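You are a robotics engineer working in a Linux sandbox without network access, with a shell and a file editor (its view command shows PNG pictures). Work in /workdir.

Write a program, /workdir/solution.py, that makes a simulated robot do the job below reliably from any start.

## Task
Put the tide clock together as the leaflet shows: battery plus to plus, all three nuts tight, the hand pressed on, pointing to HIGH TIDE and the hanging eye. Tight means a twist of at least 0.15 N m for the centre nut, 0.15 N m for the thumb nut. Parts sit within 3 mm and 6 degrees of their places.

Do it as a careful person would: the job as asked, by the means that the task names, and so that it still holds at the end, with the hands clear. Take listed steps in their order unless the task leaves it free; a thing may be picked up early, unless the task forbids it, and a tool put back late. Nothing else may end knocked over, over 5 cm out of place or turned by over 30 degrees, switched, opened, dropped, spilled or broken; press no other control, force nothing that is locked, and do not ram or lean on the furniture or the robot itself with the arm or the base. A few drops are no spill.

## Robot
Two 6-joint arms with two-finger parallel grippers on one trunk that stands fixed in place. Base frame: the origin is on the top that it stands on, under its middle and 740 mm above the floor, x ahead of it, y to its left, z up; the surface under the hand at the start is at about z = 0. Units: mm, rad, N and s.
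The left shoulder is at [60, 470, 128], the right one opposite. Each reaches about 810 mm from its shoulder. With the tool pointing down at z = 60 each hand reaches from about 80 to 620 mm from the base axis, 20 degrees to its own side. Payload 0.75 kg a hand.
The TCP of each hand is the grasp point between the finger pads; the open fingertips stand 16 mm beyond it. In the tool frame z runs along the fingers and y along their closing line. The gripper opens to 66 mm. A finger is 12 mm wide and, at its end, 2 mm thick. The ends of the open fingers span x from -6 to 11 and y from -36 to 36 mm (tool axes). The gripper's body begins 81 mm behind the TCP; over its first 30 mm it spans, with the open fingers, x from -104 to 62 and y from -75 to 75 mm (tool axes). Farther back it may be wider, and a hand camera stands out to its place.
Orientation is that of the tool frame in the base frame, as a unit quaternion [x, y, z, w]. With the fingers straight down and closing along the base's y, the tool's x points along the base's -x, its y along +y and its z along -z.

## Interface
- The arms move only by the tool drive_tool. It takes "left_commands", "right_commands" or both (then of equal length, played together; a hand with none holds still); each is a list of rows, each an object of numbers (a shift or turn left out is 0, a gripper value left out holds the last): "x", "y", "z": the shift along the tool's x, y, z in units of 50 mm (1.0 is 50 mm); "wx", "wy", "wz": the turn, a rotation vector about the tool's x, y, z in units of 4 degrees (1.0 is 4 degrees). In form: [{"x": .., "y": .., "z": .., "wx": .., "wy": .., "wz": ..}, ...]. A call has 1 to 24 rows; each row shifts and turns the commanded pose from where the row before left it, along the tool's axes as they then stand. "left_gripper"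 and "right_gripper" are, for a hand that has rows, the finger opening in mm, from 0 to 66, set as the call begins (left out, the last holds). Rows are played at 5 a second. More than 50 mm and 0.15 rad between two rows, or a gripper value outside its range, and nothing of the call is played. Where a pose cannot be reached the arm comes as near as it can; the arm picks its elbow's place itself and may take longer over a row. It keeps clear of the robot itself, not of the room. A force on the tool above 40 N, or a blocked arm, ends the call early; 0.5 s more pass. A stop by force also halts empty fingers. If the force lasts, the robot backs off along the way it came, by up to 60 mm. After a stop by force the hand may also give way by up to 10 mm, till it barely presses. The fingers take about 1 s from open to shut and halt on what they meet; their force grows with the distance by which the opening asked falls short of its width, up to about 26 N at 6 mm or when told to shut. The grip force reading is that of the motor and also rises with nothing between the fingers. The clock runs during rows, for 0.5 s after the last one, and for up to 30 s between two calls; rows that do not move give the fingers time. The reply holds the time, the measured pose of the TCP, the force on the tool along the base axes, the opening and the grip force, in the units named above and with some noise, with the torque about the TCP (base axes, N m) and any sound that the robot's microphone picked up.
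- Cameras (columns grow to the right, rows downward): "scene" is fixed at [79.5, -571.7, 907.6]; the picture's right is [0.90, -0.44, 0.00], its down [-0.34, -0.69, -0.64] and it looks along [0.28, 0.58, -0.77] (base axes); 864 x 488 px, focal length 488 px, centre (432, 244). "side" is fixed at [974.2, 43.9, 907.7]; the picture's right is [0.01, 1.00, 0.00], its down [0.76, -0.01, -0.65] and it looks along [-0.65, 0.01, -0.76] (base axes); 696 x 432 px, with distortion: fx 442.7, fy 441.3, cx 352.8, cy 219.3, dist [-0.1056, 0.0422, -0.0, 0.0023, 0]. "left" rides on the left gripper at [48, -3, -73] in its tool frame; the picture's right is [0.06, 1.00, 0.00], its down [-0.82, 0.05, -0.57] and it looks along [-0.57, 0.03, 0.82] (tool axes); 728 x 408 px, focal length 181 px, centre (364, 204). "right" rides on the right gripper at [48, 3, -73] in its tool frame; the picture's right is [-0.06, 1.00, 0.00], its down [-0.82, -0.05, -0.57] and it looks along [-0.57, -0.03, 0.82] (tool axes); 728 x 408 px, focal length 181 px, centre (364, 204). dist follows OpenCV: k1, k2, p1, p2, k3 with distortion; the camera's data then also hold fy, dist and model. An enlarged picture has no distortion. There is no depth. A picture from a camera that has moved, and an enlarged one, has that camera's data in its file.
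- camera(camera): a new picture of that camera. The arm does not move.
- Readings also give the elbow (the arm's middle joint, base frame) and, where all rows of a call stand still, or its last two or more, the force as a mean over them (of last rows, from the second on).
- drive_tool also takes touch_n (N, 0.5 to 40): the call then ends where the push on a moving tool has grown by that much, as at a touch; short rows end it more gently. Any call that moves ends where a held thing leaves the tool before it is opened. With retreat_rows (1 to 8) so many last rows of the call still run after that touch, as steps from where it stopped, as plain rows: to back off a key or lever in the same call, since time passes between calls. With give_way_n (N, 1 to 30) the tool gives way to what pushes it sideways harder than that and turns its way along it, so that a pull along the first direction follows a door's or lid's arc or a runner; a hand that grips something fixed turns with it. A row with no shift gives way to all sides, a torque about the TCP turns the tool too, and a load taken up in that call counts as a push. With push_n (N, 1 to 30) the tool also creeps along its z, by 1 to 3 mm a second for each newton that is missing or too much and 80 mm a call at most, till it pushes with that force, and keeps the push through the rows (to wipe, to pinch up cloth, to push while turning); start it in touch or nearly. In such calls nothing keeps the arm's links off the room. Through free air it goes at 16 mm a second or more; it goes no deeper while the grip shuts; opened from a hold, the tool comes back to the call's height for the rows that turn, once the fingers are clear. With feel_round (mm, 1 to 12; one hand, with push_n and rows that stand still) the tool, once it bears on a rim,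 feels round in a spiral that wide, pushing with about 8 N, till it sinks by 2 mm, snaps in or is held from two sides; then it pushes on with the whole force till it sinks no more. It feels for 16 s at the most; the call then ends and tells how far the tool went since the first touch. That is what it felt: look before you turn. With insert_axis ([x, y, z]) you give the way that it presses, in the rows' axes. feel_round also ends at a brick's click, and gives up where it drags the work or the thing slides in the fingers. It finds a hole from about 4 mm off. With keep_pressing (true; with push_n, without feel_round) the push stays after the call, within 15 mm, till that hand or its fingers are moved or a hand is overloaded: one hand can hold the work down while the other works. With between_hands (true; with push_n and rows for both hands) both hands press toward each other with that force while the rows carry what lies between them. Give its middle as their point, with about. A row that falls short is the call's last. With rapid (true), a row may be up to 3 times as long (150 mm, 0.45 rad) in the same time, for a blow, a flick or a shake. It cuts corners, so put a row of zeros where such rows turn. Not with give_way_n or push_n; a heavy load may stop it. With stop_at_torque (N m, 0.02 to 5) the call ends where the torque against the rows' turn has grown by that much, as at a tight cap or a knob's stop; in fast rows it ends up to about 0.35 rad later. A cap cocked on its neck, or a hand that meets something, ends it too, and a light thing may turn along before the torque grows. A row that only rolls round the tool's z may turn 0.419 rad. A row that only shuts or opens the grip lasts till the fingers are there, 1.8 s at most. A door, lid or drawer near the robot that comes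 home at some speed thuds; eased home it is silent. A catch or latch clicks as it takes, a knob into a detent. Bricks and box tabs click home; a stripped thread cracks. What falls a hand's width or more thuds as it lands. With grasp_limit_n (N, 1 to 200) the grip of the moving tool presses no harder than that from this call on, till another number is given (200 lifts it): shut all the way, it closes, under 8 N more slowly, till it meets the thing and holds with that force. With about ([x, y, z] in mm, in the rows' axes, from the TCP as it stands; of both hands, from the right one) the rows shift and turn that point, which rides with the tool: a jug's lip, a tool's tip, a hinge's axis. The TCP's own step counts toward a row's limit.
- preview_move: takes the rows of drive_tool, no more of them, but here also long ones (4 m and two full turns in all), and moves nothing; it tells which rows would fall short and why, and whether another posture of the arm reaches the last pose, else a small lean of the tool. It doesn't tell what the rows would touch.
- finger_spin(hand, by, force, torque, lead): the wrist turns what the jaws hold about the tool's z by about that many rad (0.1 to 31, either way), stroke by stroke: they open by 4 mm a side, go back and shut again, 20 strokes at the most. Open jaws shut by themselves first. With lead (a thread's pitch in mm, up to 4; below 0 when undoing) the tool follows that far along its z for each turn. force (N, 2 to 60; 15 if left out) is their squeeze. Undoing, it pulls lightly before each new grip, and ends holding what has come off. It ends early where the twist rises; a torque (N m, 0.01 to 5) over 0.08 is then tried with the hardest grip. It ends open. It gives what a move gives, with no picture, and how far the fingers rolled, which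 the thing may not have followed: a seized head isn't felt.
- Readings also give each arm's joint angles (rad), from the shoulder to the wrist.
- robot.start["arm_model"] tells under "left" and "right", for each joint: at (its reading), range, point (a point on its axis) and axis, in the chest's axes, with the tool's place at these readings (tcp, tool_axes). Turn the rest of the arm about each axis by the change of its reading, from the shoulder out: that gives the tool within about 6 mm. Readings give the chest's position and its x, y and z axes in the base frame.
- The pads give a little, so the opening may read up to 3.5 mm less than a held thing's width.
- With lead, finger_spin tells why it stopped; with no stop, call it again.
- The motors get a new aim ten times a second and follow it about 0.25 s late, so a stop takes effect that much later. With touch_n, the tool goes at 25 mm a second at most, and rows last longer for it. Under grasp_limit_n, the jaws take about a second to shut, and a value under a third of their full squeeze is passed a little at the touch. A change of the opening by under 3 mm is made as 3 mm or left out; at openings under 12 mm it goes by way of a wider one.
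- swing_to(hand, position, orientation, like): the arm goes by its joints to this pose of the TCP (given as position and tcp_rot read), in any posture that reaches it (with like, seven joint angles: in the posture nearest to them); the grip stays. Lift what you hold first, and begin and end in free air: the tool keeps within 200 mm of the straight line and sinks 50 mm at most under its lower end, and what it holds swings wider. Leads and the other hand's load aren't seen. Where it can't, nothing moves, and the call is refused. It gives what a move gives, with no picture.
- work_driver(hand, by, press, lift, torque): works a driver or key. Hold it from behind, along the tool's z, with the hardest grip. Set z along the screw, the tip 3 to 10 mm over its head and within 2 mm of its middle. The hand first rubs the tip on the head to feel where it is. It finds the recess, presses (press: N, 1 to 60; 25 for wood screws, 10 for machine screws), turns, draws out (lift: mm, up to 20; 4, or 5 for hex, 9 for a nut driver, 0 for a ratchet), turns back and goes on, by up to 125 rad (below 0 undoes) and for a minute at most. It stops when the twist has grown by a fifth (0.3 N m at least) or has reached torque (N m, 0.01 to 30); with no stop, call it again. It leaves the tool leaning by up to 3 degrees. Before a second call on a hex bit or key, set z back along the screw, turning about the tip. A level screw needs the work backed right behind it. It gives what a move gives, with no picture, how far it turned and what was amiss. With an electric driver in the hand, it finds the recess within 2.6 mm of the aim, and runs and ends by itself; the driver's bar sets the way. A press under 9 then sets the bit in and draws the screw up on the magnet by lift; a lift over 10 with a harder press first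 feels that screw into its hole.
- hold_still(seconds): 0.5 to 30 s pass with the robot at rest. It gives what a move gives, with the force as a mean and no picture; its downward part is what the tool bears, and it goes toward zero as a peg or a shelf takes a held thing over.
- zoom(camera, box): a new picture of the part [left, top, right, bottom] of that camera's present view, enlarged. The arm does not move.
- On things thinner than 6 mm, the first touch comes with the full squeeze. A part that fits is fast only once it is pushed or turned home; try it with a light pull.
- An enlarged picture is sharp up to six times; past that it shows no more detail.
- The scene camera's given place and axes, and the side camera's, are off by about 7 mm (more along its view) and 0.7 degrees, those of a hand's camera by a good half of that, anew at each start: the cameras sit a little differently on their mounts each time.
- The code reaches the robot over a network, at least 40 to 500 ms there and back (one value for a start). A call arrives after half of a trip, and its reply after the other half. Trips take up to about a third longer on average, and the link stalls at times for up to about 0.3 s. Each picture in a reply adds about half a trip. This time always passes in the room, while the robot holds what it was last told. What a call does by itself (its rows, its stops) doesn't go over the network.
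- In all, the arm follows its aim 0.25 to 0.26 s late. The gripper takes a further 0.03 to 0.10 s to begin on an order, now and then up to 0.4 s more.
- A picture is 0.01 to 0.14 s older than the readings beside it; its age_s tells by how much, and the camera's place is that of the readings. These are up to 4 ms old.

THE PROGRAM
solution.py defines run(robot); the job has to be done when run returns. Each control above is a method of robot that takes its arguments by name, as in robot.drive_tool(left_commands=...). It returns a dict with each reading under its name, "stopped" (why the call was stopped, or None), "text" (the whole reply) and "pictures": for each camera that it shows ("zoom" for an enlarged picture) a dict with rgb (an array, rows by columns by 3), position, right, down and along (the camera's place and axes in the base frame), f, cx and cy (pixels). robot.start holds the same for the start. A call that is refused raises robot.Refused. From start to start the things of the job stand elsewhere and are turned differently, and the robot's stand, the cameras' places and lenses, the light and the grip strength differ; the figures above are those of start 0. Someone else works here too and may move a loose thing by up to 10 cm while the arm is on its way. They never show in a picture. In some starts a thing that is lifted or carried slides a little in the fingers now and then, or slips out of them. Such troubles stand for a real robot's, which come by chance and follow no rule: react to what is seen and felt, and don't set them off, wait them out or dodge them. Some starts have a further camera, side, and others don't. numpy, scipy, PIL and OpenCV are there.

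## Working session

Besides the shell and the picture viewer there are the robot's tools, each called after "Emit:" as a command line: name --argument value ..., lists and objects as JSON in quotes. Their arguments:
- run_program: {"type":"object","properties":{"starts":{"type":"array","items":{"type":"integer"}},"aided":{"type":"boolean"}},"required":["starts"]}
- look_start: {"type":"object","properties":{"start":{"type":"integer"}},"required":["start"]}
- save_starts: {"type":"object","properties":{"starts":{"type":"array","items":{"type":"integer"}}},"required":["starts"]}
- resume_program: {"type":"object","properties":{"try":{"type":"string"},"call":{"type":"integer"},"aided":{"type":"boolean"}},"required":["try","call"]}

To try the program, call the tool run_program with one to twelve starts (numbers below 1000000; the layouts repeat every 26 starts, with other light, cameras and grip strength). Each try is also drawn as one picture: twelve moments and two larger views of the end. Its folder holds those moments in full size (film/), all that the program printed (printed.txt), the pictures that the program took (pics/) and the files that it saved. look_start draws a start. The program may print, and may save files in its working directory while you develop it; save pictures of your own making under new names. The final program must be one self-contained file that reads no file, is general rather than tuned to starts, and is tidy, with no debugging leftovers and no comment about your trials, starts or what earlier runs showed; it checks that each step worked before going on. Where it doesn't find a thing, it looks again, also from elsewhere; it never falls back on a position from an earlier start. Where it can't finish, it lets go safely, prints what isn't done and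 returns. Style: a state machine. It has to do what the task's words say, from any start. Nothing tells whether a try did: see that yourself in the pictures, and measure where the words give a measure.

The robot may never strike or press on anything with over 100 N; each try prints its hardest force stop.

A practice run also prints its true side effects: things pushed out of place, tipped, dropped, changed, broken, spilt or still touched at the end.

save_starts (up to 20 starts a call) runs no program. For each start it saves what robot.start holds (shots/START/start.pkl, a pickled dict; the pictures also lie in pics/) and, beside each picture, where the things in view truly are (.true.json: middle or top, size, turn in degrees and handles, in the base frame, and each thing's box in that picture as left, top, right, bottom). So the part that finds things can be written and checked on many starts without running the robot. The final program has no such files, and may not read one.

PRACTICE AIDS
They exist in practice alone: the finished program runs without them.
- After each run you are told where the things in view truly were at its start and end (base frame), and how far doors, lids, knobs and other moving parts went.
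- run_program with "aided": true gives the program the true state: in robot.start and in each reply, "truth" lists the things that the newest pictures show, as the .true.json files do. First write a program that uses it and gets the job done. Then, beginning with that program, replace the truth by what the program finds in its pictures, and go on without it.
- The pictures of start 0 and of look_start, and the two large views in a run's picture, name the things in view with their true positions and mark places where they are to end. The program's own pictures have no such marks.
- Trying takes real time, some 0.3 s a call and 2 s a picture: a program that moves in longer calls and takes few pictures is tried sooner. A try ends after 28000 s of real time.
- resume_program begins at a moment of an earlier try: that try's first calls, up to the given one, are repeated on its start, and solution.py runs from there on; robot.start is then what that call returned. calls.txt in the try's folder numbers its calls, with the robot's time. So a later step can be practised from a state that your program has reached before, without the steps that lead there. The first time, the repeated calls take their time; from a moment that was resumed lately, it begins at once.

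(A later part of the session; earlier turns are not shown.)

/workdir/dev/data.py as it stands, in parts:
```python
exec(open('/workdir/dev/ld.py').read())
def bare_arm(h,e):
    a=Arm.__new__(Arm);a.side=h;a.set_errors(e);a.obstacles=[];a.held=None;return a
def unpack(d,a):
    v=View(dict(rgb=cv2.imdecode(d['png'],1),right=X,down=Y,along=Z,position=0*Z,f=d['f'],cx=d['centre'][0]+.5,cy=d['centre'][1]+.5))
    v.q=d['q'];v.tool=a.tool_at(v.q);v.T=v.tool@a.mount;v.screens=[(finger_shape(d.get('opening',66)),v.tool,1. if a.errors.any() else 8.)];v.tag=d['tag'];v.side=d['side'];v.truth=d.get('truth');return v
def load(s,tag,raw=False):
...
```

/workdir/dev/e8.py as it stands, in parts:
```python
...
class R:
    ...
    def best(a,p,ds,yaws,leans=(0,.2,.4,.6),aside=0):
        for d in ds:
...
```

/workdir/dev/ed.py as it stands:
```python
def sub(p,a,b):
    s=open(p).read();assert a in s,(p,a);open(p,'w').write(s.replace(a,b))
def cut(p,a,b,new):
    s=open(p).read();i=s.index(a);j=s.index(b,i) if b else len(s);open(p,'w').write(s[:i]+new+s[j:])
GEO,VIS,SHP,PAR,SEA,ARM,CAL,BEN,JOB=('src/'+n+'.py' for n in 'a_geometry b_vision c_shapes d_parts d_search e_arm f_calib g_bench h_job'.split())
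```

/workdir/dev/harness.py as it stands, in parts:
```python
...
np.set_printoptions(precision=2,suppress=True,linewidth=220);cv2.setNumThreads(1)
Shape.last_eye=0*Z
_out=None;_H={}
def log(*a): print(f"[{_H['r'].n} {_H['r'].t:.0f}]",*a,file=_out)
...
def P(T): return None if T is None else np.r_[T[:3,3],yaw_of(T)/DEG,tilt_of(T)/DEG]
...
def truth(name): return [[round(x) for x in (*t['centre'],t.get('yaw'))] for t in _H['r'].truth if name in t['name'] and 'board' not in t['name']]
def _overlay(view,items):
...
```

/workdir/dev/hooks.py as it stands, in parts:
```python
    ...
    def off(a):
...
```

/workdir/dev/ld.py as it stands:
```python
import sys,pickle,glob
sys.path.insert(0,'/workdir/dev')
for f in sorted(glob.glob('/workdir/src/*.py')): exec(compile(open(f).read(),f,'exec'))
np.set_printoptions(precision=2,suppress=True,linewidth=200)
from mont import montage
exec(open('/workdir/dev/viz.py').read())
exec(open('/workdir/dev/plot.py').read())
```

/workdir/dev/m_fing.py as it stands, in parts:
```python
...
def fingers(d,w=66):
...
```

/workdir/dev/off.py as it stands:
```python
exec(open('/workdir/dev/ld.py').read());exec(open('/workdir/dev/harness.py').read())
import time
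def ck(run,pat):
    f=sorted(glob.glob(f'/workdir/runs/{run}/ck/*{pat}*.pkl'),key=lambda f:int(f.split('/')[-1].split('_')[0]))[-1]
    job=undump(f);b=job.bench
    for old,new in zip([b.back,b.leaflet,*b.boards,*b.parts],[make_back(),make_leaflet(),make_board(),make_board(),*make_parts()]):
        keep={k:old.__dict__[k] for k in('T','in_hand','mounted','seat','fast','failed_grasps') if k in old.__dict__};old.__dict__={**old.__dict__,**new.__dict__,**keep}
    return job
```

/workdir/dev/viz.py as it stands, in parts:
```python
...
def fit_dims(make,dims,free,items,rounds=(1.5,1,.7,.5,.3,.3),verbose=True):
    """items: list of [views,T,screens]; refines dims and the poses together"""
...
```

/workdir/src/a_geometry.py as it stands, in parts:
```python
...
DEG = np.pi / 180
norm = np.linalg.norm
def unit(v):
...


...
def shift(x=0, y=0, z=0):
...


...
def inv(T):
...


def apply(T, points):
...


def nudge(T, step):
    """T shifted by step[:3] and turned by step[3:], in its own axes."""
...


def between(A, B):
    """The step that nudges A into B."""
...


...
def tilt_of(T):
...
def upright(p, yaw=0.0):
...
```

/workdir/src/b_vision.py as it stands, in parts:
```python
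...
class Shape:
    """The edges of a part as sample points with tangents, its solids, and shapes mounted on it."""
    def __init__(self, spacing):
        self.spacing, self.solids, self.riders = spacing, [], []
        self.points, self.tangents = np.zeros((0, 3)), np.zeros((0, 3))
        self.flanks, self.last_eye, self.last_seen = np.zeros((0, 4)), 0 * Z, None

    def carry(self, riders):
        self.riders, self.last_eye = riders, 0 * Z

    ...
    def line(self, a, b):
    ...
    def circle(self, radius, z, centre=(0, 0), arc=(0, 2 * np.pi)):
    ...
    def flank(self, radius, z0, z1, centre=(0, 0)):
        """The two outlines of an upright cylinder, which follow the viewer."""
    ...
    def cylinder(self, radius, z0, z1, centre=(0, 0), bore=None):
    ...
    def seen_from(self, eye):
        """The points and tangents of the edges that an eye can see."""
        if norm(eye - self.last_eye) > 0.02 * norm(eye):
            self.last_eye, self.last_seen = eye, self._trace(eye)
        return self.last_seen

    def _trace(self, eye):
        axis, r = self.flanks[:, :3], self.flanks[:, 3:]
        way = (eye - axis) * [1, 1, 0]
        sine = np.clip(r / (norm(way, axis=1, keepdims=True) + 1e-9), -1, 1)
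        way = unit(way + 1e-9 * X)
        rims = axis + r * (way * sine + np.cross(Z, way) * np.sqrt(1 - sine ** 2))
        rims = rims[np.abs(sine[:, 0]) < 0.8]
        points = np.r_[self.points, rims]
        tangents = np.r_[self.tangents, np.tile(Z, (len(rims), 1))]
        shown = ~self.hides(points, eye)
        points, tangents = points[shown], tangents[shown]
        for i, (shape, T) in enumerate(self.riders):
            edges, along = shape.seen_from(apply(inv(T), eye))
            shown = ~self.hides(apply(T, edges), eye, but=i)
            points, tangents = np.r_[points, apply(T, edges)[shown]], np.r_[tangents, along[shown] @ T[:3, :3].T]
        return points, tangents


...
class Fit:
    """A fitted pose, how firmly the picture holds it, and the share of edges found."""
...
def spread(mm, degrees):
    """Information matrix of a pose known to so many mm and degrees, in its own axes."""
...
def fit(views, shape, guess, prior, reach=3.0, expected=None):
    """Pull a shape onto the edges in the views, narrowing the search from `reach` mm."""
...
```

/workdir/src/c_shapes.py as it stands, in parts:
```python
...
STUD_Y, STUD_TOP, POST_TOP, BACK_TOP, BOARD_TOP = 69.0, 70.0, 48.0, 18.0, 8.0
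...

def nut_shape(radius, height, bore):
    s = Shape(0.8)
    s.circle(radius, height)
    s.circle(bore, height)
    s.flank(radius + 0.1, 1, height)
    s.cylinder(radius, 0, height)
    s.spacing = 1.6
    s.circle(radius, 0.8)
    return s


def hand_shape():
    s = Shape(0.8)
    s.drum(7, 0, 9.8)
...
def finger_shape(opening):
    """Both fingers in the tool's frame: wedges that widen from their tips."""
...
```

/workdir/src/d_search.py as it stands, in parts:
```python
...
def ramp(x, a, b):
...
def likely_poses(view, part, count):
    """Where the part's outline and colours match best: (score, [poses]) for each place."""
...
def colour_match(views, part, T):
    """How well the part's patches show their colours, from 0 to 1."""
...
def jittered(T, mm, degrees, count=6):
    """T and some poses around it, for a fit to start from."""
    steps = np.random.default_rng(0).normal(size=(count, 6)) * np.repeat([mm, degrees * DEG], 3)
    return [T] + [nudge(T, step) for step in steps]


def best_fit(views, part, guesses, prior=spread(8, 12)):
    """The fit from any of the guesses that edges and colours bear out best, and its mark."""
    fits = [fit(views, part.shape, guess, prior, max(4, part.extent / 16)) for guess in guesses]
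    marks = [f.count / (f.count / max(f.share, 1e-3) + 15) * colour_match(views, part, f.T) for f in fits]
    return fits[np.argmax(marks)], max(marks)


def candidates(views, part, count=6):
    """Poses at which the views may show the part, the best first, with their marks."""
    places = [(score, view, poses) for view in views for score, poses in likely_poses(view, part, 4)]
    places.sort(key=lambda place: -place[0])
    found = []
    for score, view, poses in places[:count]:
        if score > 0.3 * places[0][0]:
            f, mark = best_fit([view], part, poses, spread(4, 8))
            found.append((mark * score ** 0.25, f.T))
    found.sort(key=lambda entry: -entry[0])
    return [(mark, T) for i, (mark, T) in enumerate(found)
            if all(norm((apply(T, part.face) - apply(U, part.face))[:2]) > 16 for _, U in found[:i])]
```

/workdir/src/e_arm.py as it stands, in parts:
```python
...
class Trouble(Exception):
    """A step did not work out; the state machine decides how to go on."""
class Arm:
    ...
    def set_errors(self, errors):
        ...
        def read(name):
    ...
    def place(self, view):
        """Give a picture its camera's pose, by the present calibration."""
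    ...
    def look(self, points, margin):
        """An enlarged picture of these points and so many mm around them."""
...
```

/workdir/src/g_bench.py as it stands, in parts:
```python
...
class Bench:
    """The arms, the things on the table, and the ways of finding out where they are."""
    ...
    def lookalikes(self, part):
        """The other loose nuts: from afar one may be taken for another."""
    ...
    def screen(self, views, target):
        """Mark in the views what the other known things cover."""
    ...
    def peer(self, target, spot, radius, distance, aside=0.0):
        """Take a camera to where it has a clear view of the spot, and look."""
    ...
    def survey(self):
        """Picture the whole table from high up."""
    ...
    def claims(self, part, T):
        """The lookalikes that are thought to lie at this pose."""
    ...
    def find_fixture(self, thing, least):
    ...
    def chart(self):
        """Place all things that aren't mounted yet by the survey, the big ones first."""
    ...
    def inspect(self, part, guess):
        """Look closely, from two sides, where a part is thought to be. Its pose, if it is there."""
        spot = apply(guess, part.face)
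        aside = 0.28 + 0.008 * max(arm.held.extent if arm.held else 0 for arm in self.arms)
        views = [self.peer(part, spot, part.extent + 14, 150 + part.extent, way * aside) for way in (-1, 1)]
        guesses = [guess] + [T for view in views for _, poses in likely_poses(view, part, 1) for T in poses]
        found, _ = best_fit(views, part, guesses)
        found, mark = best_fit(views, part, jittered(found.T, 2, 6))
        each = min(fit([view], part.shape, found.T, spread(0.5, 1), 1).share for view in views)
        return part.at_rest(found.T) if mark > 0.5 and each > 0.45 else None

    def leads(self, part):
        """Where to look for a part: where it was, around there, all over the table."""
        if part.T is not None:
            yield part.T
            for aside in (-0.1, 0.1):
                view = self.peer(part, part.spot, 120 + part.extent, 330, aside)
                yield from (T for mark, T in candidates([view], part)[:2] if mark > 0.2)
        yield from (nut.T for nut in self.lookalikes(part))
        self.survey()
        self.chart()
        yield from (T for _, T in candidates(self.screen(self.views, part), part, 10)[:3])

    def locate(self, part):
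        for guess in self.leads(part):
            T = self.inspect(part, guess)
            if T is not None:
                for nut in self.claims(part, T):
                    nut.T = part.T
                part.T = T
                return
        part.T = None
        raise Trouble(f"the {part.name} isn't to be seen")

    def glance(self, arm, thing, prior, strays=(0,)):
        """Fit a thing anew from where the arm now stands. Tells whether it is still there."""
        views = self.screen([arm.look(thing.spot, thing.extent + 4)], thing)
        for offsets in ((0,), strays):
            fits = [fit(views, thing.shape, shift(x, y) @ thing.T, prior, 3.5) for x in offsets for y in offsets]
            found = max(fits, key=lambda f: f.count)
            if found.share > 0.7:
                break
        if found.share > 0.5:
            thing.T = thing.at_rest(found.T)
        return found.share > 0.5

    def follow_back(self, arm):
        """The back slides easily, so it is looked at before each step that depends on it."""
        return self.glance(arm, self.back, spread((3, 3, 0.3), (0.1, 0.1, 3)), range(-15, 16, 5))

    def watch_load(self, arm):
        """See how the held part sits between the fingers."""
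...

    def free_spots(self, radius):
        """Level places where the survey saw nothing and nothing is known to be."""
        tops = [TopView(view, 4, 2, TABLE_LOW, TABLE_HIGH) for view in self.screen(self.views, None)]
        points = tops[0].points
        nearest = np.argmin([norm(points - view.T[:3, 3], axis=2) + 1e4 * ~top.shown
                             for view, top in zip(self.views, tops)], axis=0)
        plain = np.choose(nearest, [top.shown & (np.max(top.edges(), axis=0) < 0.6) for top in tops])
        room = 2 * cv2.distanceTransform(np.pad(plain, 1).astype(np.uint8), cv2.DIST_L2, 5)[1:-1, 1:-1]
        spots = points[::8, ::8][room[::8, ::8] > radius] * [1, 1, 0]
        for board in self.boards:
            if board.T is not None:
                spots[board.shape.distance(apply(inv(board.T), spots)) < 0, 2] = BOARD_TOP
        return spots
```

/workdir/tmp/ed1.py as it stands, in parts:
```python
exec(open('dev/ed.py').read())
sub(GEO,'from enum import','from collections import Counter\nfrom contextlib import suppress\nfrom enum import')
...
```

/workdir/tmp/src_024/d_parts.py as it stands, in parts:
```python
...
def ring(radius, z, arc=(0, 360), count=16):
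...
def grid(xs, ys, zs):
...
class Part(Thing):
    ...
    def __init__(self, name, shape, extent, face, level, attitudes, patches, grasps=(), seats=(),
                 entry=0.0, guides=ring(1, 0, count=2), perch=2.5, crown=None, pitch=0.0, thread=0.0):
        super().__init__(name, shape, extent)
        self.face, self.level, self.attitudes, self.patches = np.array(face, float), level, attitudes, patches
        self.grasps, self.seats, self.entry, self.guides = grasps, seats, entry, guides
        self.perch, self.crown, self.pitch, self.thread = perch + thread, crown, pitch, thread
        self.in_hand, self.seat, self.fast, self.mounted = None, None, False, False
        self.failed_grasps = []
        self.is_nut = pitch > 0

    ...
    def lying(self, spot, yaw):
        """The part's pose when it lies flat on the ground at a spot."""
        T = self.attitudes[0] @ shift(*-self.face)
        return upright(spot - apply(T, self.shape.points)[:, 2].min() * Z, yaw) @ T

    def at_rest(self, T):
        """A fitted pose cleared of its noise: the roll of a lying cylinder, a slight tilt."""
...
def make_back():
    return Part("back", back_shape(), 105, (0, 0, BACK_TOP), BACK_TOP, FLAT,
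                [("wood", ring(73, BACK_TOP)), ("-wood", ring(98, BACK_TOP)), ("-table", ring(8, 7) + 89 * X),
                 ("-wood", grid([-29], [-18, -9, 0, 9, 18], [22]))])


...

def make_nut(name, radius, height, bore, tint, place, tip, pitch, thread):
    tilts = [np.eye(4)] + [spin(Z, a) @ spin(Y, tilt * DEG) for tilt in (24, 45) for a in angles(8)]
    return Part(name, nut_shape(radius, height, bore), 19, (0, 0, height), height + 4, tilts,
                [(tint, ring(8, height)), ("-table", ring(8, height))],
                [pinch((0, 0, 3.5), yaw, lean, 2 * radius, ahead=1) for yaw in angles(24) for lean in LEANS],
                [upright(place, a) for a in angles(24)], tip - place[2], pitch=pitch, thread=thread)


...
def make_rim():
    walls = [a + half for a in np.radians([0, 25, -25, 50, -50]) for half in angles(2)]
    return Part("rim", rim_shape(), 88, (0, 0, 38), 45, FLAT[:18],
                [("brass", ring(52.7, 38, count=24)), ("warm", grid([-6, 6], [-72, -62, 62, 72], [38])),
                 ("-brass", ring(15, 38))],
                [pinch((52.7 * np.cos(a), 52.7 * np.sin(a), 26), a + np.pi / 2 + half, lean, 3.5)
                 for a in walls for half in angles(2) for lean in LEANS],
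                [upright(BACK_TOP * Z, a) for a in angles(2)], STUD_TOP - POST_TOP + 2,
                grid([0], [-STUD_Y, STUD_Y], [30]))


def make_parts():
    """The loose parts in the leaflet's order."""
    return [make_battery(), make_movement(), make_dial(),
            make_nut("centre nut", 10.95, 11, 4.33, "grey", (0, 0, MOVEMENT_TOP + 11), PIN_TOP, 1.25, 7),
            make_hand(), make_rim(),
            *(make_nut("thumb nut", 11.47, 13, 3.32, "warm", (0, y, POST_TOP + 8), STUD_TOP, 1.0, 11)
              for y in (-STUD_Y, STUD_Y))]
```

```bash
cd /workdir && cat > dev/t_nut2.py <<'EOF'
exec(open('/workdir/dev/off.py').read());exec(open('/workdir/dev/data.py').read().split('\n',1)[1])
parts={p.name:p for p in make_parts()};ims=[]
for s,name in((30,'centre nut'),(30,'thumb nut'),(31,'centre nut')):
    V,tr,arms=load(s,name)
    for tag in sorted({v.tag for v in V}):
        W=[v for v in V if v.tag==tag];p=parts[name];print(s,tag,[v.truth['centre'] for v in W])
        G=[T for v in W for _,poses in likely_poses(v,p,1) for T in poses]
        f,_=best_fit(W,p,G);f,m=best_fit(W,p,jittered(f.T,2,6))
        ims+=[_overlay(v,[(p.shape,f.T)])[30:380,190:540] for v in W]
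cv2.imwrite('tmp/m.png',np.vstack([np.hstack(ims[:4]),np.hstack(ims[-4:])]))
EOF
python3 dev/t_nut2.py
```

```text
30 centre nut [[327.0, -26.0, 10.0], [327.0, -26.0, 10.0]]
30 thumb nut7 [[465.0, 38.0, 7.0], [465.0, 38.0, 7.0]]
30 thumb nut8 [[55.0, -108.0, 7.0]]
31 centre nut [[183.0, -53.0, 10.0], [183.0, -53.0, 10.0]]
```

View /workdir/tmp/m.png

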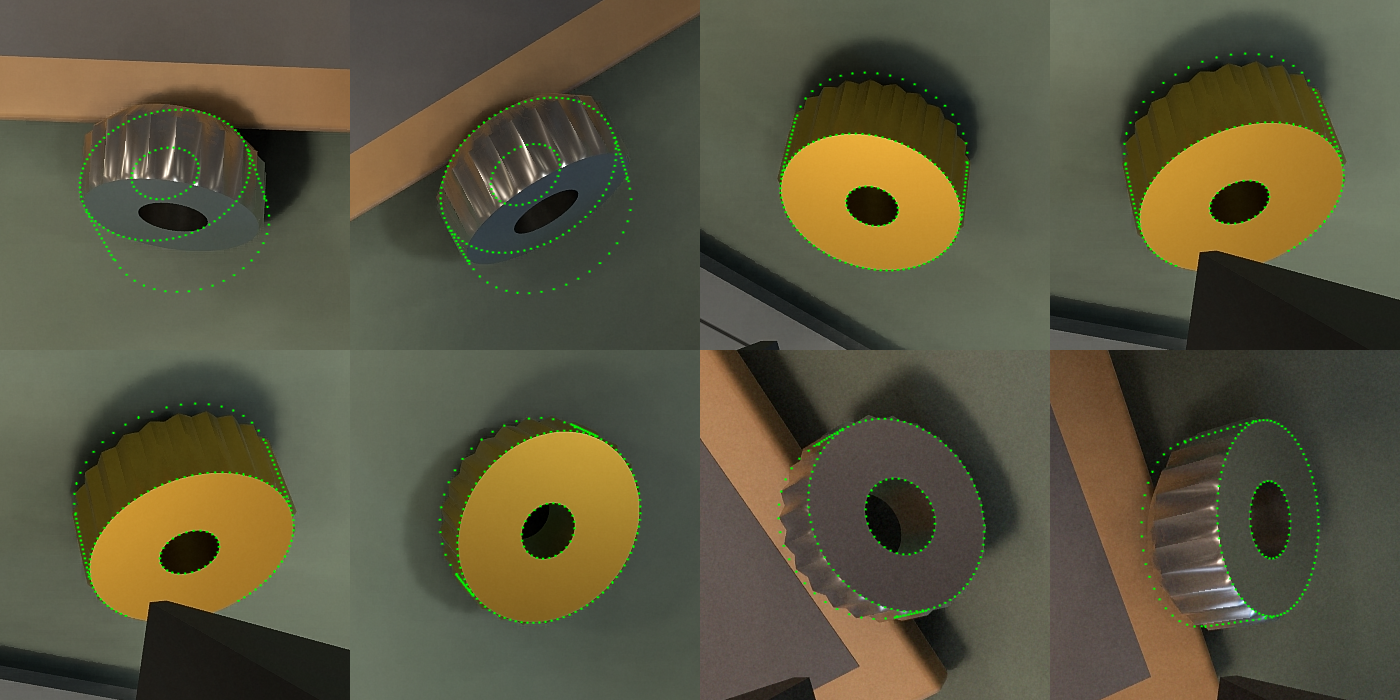

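```bash
cd /workdir && cat > dev/m4.py <<'EOF'
exec(open('/workdir/dev/off.py').read());exec(open('/workdir/dev/data.py').read().split('\n',1)[1])
parts={p.name:p for p in make_parts()}
def mk(d):
    g=type('o',(),d);s=Shape(.8)
    s.circle(g.R,g.h);s.circle(g.rb,g.h);s.flank(g.Rk,g.z0,g.h);s.cylinder(g.R-.3,g.z0,g.h);s.spacing=1.6;s.circle(g.R,g.z0)
    return s
ims=[]
for name,d in(('centre nut',dict(R=10.95,h=11,rb=4.33,Rk=11.05,z0=2)),('thumb nut',dict(R=11.47,h=13,rb=3.32,Rk=11.57,z0=3))):
    items=[];p=parts[name]
    for s in range(26,38):
        V,tr,arms=load(s,name)
        for tag in sorted({v.tag for v in V}):
            W=[v for v in V if v.tag==tag]
            if len(W)<2: continue
            f,_=best_fit(W,p,[T for v in W for _,poses in likely_poses(v,p,1) for T in poses]);f,m=best_fit(W,p,jittered(f.T,2,6))
            if m>.6: items.append([W,f.T,[]])
    for z0 in (0,1,2,3,4): print(z0,np.mean([fit(W,mk({**d,'z0':z0}),T,spread(8,10),1).share for W,T,_ in items]).round(3),end='; ')
    d=fit_dims(mk,d,['R','rb','Rk','z0'],items,rounds=(2,1.5,1,.7,.5,.3))
    print([float(round(T[2,3],1)) for W,T,_ in items])
    ims+=[_overlay(it[0][0],[(mk(d),it[1])])[30:380,190:540] for it in items[:4]]
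V,tr,arms=load(30,'thumb nut7');p=parts['centre nut']
f,m=best_fit(V,p,[T for v in V for _,poses in likely_poses(v,p,1) for T in poses]);print(m,P(f.T),colour_match(V,p,f.T))
cv2.imwrite('tmp/m.png',np.vstack([np.hstack(ims[:4]),np.hstack(ims[-4:]),np.hstack([_overlay(v,[(p.shape,f.T)])[:,14:714] for v in V])]))
EOF
python3 dev/m4.py
```

```text
0 0.796; 1 0.807; 2 0.801; 3 0.799; 4 0.808; share 0.85 R=10.951(0.00) rb=4.332(0.01) Rk=10.846(0.01) z0=1.954(0.07)
[8.3, 7.9, 5.5, 0.0, 7.9, -0.0, 8.4, 8.8, 0.1]
0 0.736; 1 0.74; 2 0.74; 3 0.741; 4 0.738; share 0.79 R=11.469(0.00) rb=3.324(0.00) Rk=11.374(0.01) z0=2.500(0.03)
[0.2, 8.1, 1.1, 8.1, 0.4, 2.2, 3.9, 0.7, 0.2, 0.5, 8.0, 0.1, 8.4, 6.1, 6.6, 7.8, -0.1, 8.2, -0.5, 5.4, 3.5, 3.7, 8.3]
0.7736625514403292 [488.56   8.67   8.63  -0.02  41.43] 1.0
```

View /workdir/tmp/m.png

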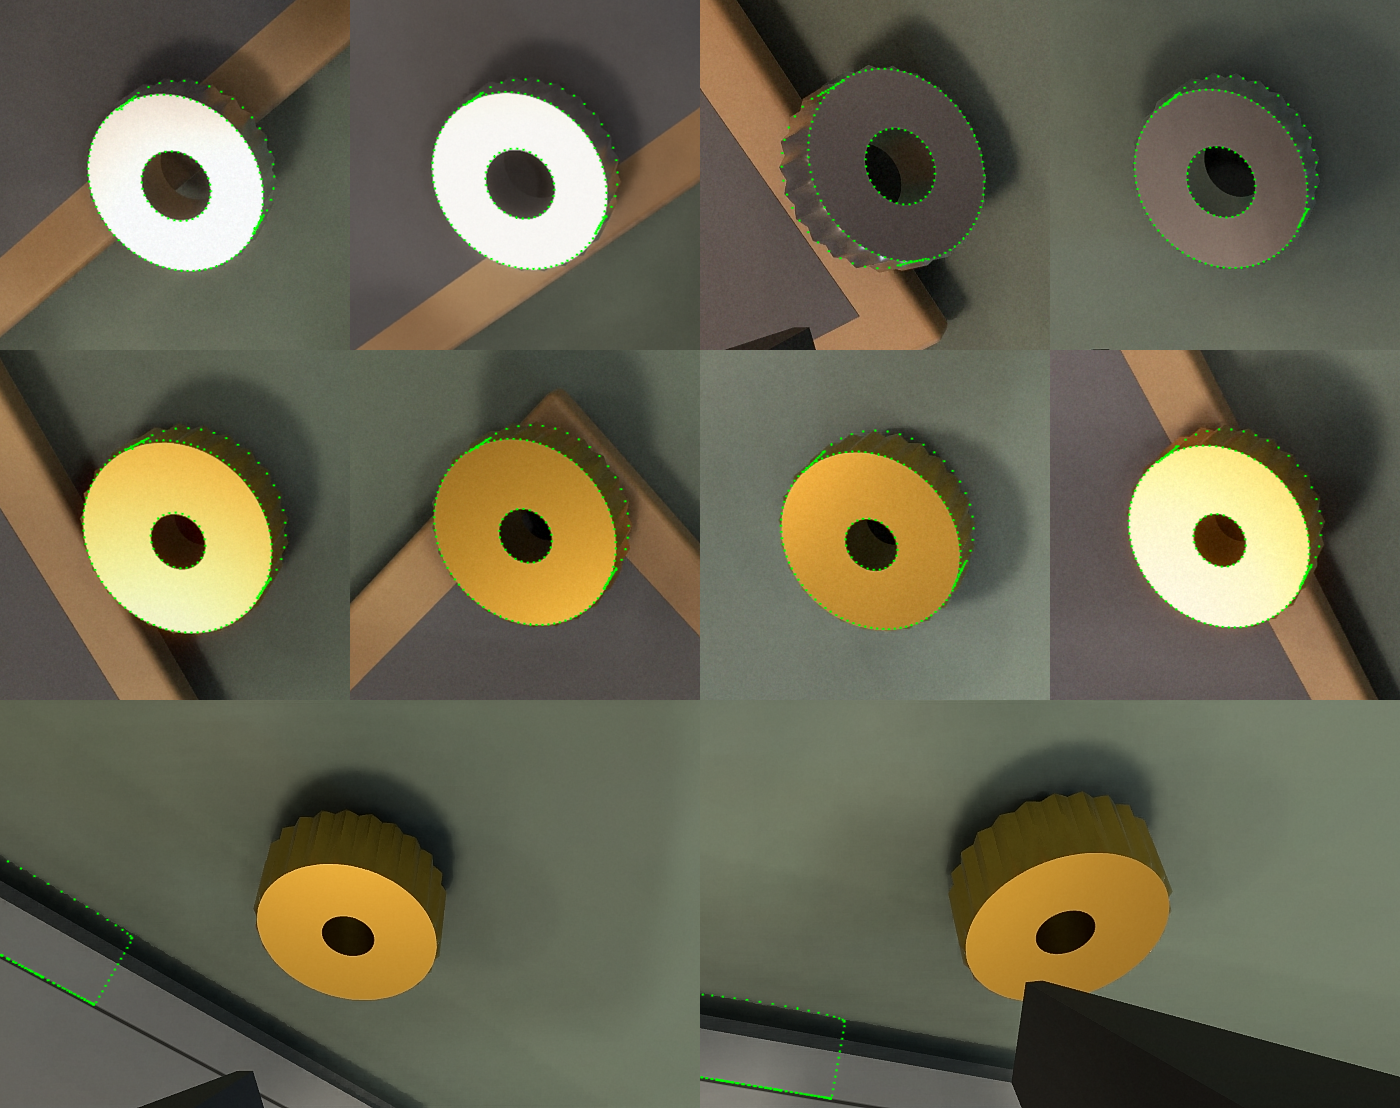

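```bash
cd /workdir && python3 - <<'EOF'
exec(open('dev/ed.py').read())
sub(VIS,'self.flanks, self.last_eye, self.last_seen = np.zeros((0, 4)), 0 * Z, None','self.flanks, self.traced = np.zeros((0, 4)), []')
sub(VIS,'self.riders, self.last_eye = riders, 0 * Z','self.riders, self.traced = riders, []')
cut(VIS,'        if norm(eye - self.last_eye)','    def _trace','''        for earlier, edges in self.traced:
            if norm(eye - earlier) < 0.025 * norm(eye):
                return edges
        self.traced = [(eye, self._trace(eye))] + self.traced[:20]
        return self.traced[0][1]

''')
sub('dev/harness.py','Shape.last_eye=0*Z\n','Shape.traced=[];Shape.__getstate__=lambda s:{**s.__dict__,"traced":[]}\n')
cut(SHP,'    s.flank(radius + 0.1, 1, height)','    return s\n\n\ndef hand_shape','''    s.flank(radius - 0.1, 2.3, height)
    s.cylinder(radius - 0.2, 0, height)
    s.spacing = 1.6
    s.circle(radius, 2.3)
''')
sub(PAR,'''        return upright(spot - apply(T, self.shape.points)[:, 2].min() * Z, yaw) @ T
''','''        lowest = min(apply(T, self.shape.points)[:, 2].min(), T[2, 3])
        return upright(spot - lowest * Z, yaw) @ T
''')
sub(PAR,'''("-table", ring(8, 7) + 89 * X),
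                 ("-wood", grid([-29], [-18, -9, 0, 9, 18], [22]))])''','''("-table", ring(8, 7) + 89 * X)])''')
sub(PAR,'STUD_TOP - POST_TOP + 2,','STUD_TOP - POST_TOP,')
sub(PAR,'self.perch, self.crown, self.pitch, self.thread = perch + thread, crown, pitch, thread','self.perch, self.crown, self.pitch, self.thread = perch, crown, pitch, thread')
sub(PAR,'tip - place[2], pitch=pitch, thread=thread)','tip - place[2], perch=12.8, pitch=pitch, thread=6.7)')
sub(PAR,'place, tip, pitch, thread):','place, tip, pitch):')
sub(PAR,'PIN_TOP, 1.25, 7)','PIN_TOP, 1.25)');sub(PAR,'STUD_TOP, 1.0, 11)','STUD_TOP, 1.0)')
cut(SEA,'def best_fit','def candidates','''def merit(views, part, found):
    """How well edges and colours bear a fit out. Seen edge-on, circles would fit any straight line."""
    up = found.T[:3, :3] @ part.attitudes[0][2, :3]
    facing = max(up @ unit(view.T[:3, 3] - found.T[:3, 3]) for view in views) if part.is_nut else 1
    edges = found.count / (found.count / max(found.share, 1e-3) + 15)
    return edges * colour_match(views, part, found.T) * ramp(facing, 0.1, 0.3)


def best_fit(views, part, guesses, prior=spread(8, 12)):
    """The best fit from any of the guesses, and its merit."""
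    fits = [fit(views, part.shape, guess, prior, max(4, part.extent / 12)) for guess in guesses]
    marks = [merit(views, part, found) for found in fits]
    return fits[np.argmax(marks)], max(marks)


def close_fit(views, part, guess):
    """The part in close views: from the guess, from wherever it shows, and from poses around the best."""
    guesses = [guess] + [T for view in views for _, poses in likely_poses(view, part, 1) for T in poses]
    found, mark = best_fit(views, part, guesses)
    if part.is_nut:
        middle = apply(found.T, part.face / 2)
        guesses = [shift(*middle) @ attitude @ shift(*-part.face / 2) for attitude in part.attitudes]
        found, mark = best_fit(views, part, [found.T] + guesses)
    for mm, degrees in ((2.5, 6), (1.2, 2)):
        found, mark = best_fit(views, part, jittered(found.T, mm, degrees))
    return found, mark


''')
cut(BEN,'''        guesses = [guess] + [T for view in views for _, poses in likely_poses''','    def leads','''        found, mark = close_fit(views, part, guess)
        each = min(fit([view], part.shape, found.T, spread(0.5, 1), 1).share for view in views)
        needed = 0.38 + 0.14 * ramp(norm(apply(found.T, part.face) - spot), 2, 4)
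        return part.at_rest(found.T) if min(mark, each + 0.05) > needed else None

''')
cut(BEN,'    def leads','    def free_spots','''    def leads(self, part):
        """Where to look for a part: where it was, on its seat, around there, all over the table."""
        if part.T is not None:
            yield part.T
            if part.seat is not None and norm((part.T - self.back.T)[:2, 3]) < 130:
                yield self.back.T @ part.seat
            for aside in (-0.1, 0.1):
                view = self.peer(part, part.spot, 120 + part.extent, 330, aside)
                yield from (T for mark, T in candidates([view], part)[:2] if mark > 0.2)
        yield from (nut.T for nut in self.lookalikes(part))
        self.survey()
        self.chart()
        yield from (T for _, T in candidates(self.screen(self.views, part), part, 10)[:3])

    def locate(self, part):
        for guess in self.leads(part):
            T = self.inspect(part, guess)
            if T is not None:
                for nut in self.claims(part, T):
                    nut.T = part.T
                part.T = T
                return
        raise Trouble(f"the {part.name} isn't to be seen")

    def glance(self, arm, thing, prior, strays):
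        """Fit a thing anew from where the arm now stands. Tells whether it is still there."""
        views = self.screen([arm.look(thing.spot, thing.extent + 4)], thing)
        guesses = [thing.T] + [shift(x, y) @ thing.T for x in strays for y in strays]
        found = max((fit(views, thing.shape, T, prior, 3.5, thing.T) for T in guesses), key=lambda f: f.count)
        if found.share > 0.5:
            thing.T = thing.at_rest(found.T)
        return found.share > 0.5

    def back_stands(self, arm):
        """Whether the back is still where it was. If so, this arm's view of it is the one to go by."""
        back = self.back
        views = self.screen([arm.look(back.spot, back.extent)], back)
        still = fit(views, back.shape, back.T, spread((1, 1, 0.05), 0.003), 2)
        moved = fit(views, back.shape, back.T, spread((10, 10, 0.3), (0.01, 0.01, 8)), 10)
        if still.share < 0.45 or moved.count > 1.1 * still.count + 10:
            return False
        back.T = nudge(back.T, between(back.T, still.T) * [1, 1, 1, 0, 0, 0] * ramp(still.count, 0, 250))
        return True

    def watch_load(self, arm):
        """See how the held part sits between the fingers."""
        part = arm.held
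        view = arm.look(apply(arm.tool @ part.in_hand, part.shape.points), 8)
        expected, pads = view.tool @ part.in_hand, inv(part.in_hand) @ shift(2, 0, 12)
        found = Fit(expected)
        for mm, degrees, count in ((1, 2, 8), (3, 8, 16), (4, 12, 16), (1.5, 3, 8), (0.7, 1.5, 8)):
            fits = [fit([view], part.shape, T @ inv(pads), spread(4, 8), 3, expected)
                    for T in jittered(found.T @ pads, mm, degrees, count)]
            found = max(found, *fits, key=lambda f: f.count * f.share)
        if found.share < 0.5 or arm.opening < 1:
            raise Trouble(f"the {part.name} isn't to be seen in the fingers")
        part.in_hand = inv(view.tool) @ found.T

''')
sub(SEA,'np.random.default_rng(0).normal(size=(count, 6))','np.random.default_rng(int(10 * mm)).normal(size=(count, 6))')
EOF
cat > dev/t_close.py <<'EOF'
exec(open('/workdir/dev/off.py').read());exec(open('/workdir/dev/data.py').read().split('\n',1)[1])
parts={p.name:p for p in make_parts()}
for s in range(26,38):
    row=[]
    for name in('centre nut','thumb nut'):
        V,tr,arms=load(s,name)
        for tag in sorted({v.tag for v in V}):
            W=[v for v in V if v.tag==tag];t=W[-1].truth
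            if len(W)<2 or norm(np.subtract(W[0].truth['centre'],t['centre']))>2: continue
            r=[]
            for p in (parts['centre nut'],parts['thumb nut']):
                f,m=close_fit(W,p,upright(np.add(t['centre'],(3,-2,-6))));r.append((m,f.share,norm(apply(f.T,p.face/2)-t['centre']),tilt_of(f.T)/DEG))
            a,b=r if name[0]=='c' else r[::-1]
            row.append(f"{name[0]} t{t['tilt']:.0f}/{a[3]:.0f} e{a[2]:.0f} {a[0]:.2f}/{b[0]:.2f} |")
    print(s,*row)
EOF
python3 dev/t_close.py; cat dev/t_det.py dev/t_fix.py | cut -c1-260
```

```text
26 c t0/0 e2 0.85/0.50 | t t0/2 e2 0.69/0.27 | t t0/0 e2 0.84/0.32 |
27 t t0/1 e1 0.81/0.18 | t t0/0 e1 0.84/0.39 |
28 c t0/1 e1 0.72/0.46 | t t0/0 e2 0.83/0.21 | t t21/22 e5 0.63/0.26 |
29 c t0/41 e48 0.12/0.01 | t t36/36 e3 0.77/0.11 | t t0/0 e3 0.78/0.18 |
30 c t49/25 e11 0.34/0.25 | t t0/0 e1 0.78/0.35 |
31 c t46/45 e1 0.68/0.63 | t t0/1 e1 0.75/0.28 | t t0/0 e1 0.84/0.39 |
32 c t0/1 e1 0.82/0.10 | t t0/1 e1 0.75/0.12 | t t0/1 e5 0.68/0.61 |
33 c t0/1 e1 0.84/0.38 | t t48/48 e3 0.65/0.23 | t t0/1 e3 0.82/0.42 |
34 c t0/1 e2 0.80/0.35 | t t0/0 e1 0.81/0.17 | t t0/0 e2 0.82/0.08 |
35 c t0/0 e1 0.86/0.21 | t t0/0 e2 0.82/0.17 | t t0/0 e2 0.83/0.07 |
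36 c t0/0 e2 0.83/0.50 | t t39/39 e2 0.67/0.19 | t t26/28 e1 0.64/0.12 |
37 c t0/1 e1 0.86/0.36 | t t23/25 e1 0.69/0.37 | t t0/0 e1 0.83/0.34 |
exec(open('/workdir/dev/data.py').read())
import time
cv2.setNumThreads(1)
NM={'back':'tide clock back','battery':'battery','movement':'clock movement','dial':'tide dial','centre nut':'centre nut','hand':'clock hand','rim':'porthole rim','thumb nut':'thumb nut'}
parts=[make_back()]+make_parts()[:-1]
if len(sys.argv)>3: parts=[p for p in parts if p.name in sys.argv[3:]]
for s in range(int(sys.argv[1]),int(sys.argv[2])):
    V,tr,_=load(s,'survey');t0=time.time();out=[]
    for p in parts:
        C=candidates(V,p,lambda a,b:stand_shape().distance(a[None]*[1,1,0])[0]>0,10 if 'nut' in p.name else 5)
        ts=[np.array(t['centre'][:2]) for k,t in tr.items() if k.startswith(NM[p.name])]
        out.append(p.name[:4]+':'+','.join(f"{m:.2f}"+('*' if min(norm(apply(T,p.face)[:2]-t) for t in ts)<20 else '') for m,T in C[:4 if 'nut' in p.name else 2]))
    print(s,' '.join(out).replace('0.','.'),round(time.time()-t0,1))
exec(open('/workdir/dev/data.py').read())
import time
cv2.setNumThreads(1)
for s in range(int(sys.argv[1]),int(sys.argv[2])):
  for raw in (True,False):
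    V,tr,_=load(s,'survey',raw);t0=time.time();out=[]
    for p,key,n in ((make_board(),'board',3),(make_leaflet(),'leaflet',2),(make_back(),'clock back',2)):
        if raw and key=='board':continue
        C=candidates(V,p,lambda a,b:True,8)
        ts=[upright([*t['centre'][:2],0],(t['yaw']+90)*DEG)@shift(-8.5*('back' in k)) for k,t in tr.items() if key in k]
        for m,T in C[:n]:
            d=min((between(t,T) for t in ts),key=lambda d:norm(d[:2]))
            out.append(f"{p.name[:2]} {m:.2f} ({d[0]:.0f},{d[1]:.0f},{d[2]:.0f},{wrap(d[5],np.pi if key=='board' else 7)/DEG:.0f})")
    print(s,' '.join(out).replace('0.','.'),round(time.time()-t0,1))
```

```bash
cd /workdir && python3 - <<'EOF'
exec(open('dev/ed.py').read())
cut(SHP,'def nut_shape','def hand_shape','''def nut_shape(radius, height, bore):
    s = Shape(0.8)
    s.circle(radius, height)
    s.cylinder(radius - 0.2, 0, height)
    s.spacing = 0.45
    s.circle(bore, height)
    s.spacing = 1.8
    s.flank(radius - 0.1, 2.3, height)
    s.circle(radius, 2.3)
    return s


''')
cut(SEA,'def merit','def best_fit','''def merit(views, part, found):
    """How well edges and colours bear a fit out.

    Nuts mirror their surroundings, so close up their edges decide; but seen
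    edge-on, their circles would fit any straight line.
    """
    edges, colours = found.count / (found.count / max(found.share, 1e-3) + 15), colour_match(views, part, found.T)
    if part.is_nut:
        facing = max(found.T[:3, 2] @ unit(view.T[:3, 3] - found.T[:3, 3]) for view in views)
        return edges * ramp(facing, 0.1, 0.3) * (0.9 + 0.1 * colours if len(views) > 1 else colours)
    return edges * colours


''')
EOF
python3 dev/t_close.py; sed -i 's/candidates(V,p,lambda a,b:stand_shape().distance(a\[None\]\*\[1,1,0\])\[0\]>0,/candidates(V,p,/; s/V,tr,_=load(s,.survey.);/V,tr,_=load(s,"survey");[v.screens.append((stand_shape(),np.eye(4),1.5)) for v in V];/' dev/t_det.py; sed -i 's/candidates(V,p,lambda a,b:True,8)/candidates(V,p,8)/' dev/t_fix.py; (python3 dev/t_det.py 26 32 > tmp/a.txt & python3 dev/t_det.py 32 38 > tmp/b.txt; wait; cat tmp/a.txt tmp/b.txt)
```

```text
26 c t0/0 e2 0.89/0.54 | t t0/1 e2 0.72/0.29 | t t0/0 e2 0.88/0.36 |
27 t t0/1 e1 0.84/0.42 | t t0/0 e1 0.86/0.44 |
28 c t0/1 e1 0.77/0.49 | t t0/0 e2 0.88/0.36 | t t21/22 e2 0.79/0.39 |
29 c t0/58 e38 0.27/0.26 | t t36/36 e3 0.81/0.17 | t t0/0 e3 0.82/0.32 |
30 c t49/49 e0 0.79/0.29 | t t0/0 e1 0.84/0.23 |
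31 c t46/46 e1 0.80/0.41 | t t0/1 e2 0.76/0.45 | t t0/0 e1 0.87/0.41 |
32 c t0/0 e1 0.87/0.45 | t t0/0 e1 0.79/0.39 | t t0/3 e5 0.71/0.52 |
33 c t0/0 e1 0.89/0.50 | t t48/48 e3 0.73/0.16 | t t0/0 e3 0.85/0.35 |
34 c t0/1 e2 0.86/0.42 | t t0/0 e1 0.86/0.31 | t t0/0 e2 0.86/0.30 |
35 c t0/0 e1 0.89/0.43 | t t0/0 e2 0.86/0.23 | t t0/0 e2 0.87/0.32 |
36 c t0/0 e2 0.87/0.49 | t t39/40 e2 0.69/0.20 | t t26/27 e1 0.65/0.30 |
37 c t0/0 e1 0.89/0.51 | t t23/24 e1 0.69/0.32 | t t0/0 e1 0.87/0.34 |
26 back:.85*,.20 batt:.78*,.33 move:.68*,.21 dial:.97* cent:.93*,.59,.39,.38 hand:.93*,.64 rim:.91* thum:.98*,.90*,.87,.84 11.7
27 back:.73*,.22 batt:.81*,.26 move:.70*,.28 dial:.98* cent:.91*,.82,.58,.45 hand:.84*,.55 rim:.84* thum:.98*,.98*,.92,.72 12.1
28 back:.75* batt:.78*,.30 move:.66*,.26 dial:.99* cent:.92*,.54,.46,.39 hand:.86* rim:1.00* thum:.96*,.93,.82*,.65 10.6
29 back:.68*,.15 batt:.64*,.27 move:.64*,.26 dial:.95* cent:.85,.73,.53,.39 hand:.93*,.50 rim:.96* thum:.97,.92*,.86*,.80 11.1
30 back:.77* batt:.77*,.32 move:.82*,.24 dial:.99* cent:.78*,.55,.47,.39 hand:.88*,.59 rim:.87* thum:.98*,.96*,.95,.80 10.8
31 back:.74*,.15 batt:.81*,.28 move:.73*,.25 dial:.95* cent:.42,.37,.36,.31 hand:.89*,.51 rim:.79,.22 thum:.98,.95*,.93* 12.4
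32 back:.87*,.15 batt:.83*,.29 move:.77*,.27* dial:1.01* cent:.92*,.56,.50,.39 hand:.93* rim:.97* thum:.94,.94*,.90*,.70 11.3
33 back:.66*,.21 batt:.74*,.29 move:.72*,.25 dial:.97* cent:.89*,.69,.43,.42 hand:.90* rim:.88*,.26* thum:.98*,.93,.82,.68 12.1
34 back:.79*,.16 batt:.82*,.29 move:.82*,.30 dial:1.01* cent:.95*,.55,.48,.43 hand:.86*,.57 rim:.94* thum:.94,.91*,.91*,.48 11.3
35 back:.77* batt:.64*,.25 move:.77,.21 dial:.97* cent:.99*,.71,.50,.42 hand:.90* rim:.99* thum:.98*,.98*,.94,.66 10.9
36 back:.73*,.20 batt:.80*,.30 move:.88*,.23 dial:.99* cent:.96*,.54,.48,.45 hand:.91*,.56 rim:.88* thum:.93,.93*,.92,.89* 12.0
37 back:.74*,.27 batt:.78*,.36 move:.71*,.31* dial:.98* cent:.92*,.87,.54,.45 hand:.96*,.49 rim:.71* thum:.98,.93*,.93*,.49 11.8
```

```bash
cd /workdir && cat > dev/t_chart.py <<'EOF'
exec(open('/workdir/dev/off.py').read());exec(open('/workdir/dev/data.py').read().split('\n',1)[1])
class Rb: start=pickle.load(open(glob.glob('/workdir/shots/*/start.pkl')[0],'rb'))
def bench(s):
    V,tr,arms=load(s,'survey');b=Bench(Rb)
    for a in b.arms: a.set_errors(arms[a.side].errors)
    for v in V: v.arm=b.arms[v.side=='right'];v.fingers=finger_shape(66)
    b.views=V;b.find_fixture(b.back,.25);b.chart();return b,tr
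if __name__=='__main__':
  for s in map(int,sys.argv[1:]):
    b,tr=bench(s);out=[]
    def who(p,T): return ''.join({'c':'C','t':'T'}[k[0]] for k,t in tr.items() if 'nut' in k and norm(apply(T,p.face)[:2]-t['centre'][:2])<15)
    for p in b.parts[3],b.parts[6]:
        out.append(p.name[:4]+':'+','.join(f"{m:.2f}{who(p,T)}" for m,T in candidates(b.screen(b.views,p),p,12)[:6]))
    print(s,*out,[who(p,p.T) if p.T is not None else None for p in b.parts if p.is_nut])
EOF
(python3 dev/t_chart.py 26 27 28 29 30 31 > tmp/a.txt & python3 dev/t_chart.py 32 33 34 35 36 37 > tmp/b.txt; wait; cat tmp/a.txt tmp/b.txt)
```

```text
26 cent:0.93C,0.35,0.32,0.31 thum:0.98T,0.90T,0.87C,0.54,0.32,0.32 ['C', 'T', 'T']
27 cent:0.91C,0.24,0.23,0.22,0.22 thum:0.98T,0.98T,0.50,0.36,0.35,0.34 ['C', 'T', 'T']
28 cent:0.92C,0.28,0.23,0.22,0.18 thum:0.96T,0.82T,0.56,0.38,0.35,0.31 ['C', 'T', 'T']
29 cent:0.85,0.31,0.30,0.28,0.26,0.25 thum:0.92T,0.86T,0.37,0.36,0.35,0.31 ['', 'T', 'T']
30 cent:0.78C,0.29,0.23,0.22,0.22 thum:0.98T,0.96T,0.52,0.36,0.34,0.34 ['C', 'T', 'T']
31 cent:0.68C,0.41,0.30,0.25 thum:0.95T,0.93T,0.58,0.35,0.34,0.31 ['C', 'T', 'T']
32 cent:0.92C,0.30,0.28,0.25,0.23,0.22 thum:0.94T,0.90T,0.43,0.37,0.37,0.37 ['C', 'T', 'T']
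33 cent:0.89C,0.42,0.34,0.32,0.29 thum:0.98T,0.65,0.44T,0.35,0.35,0.35 ['C', 'T', '']
34 cent:0.95C,0.51,0.36,0.35,0.33,0.22 thum:0.91T,0.91T,0.60,0.41,0.39,0.26 ['C', 'T', 'T']
35 cent:0.99C,0.33,0.32,0.27,0.26 thum:0.98T,0.98T,0.66C,0.46,0.39,0.31 ['C', 'T', 'T']
36 cent:0.96C,0.54T,0.33,0.28,0.22 thum:0.93T,0.92C,0.89T,0.60,0.39,0.38 ['C', 'T', 'T']
37 cent:0.92C,0.34,0.33,0.27,0.27 thum:0.93T,0.93T,0.51,0.36,0.36,0.33 ['C', 'T', 'T']
```

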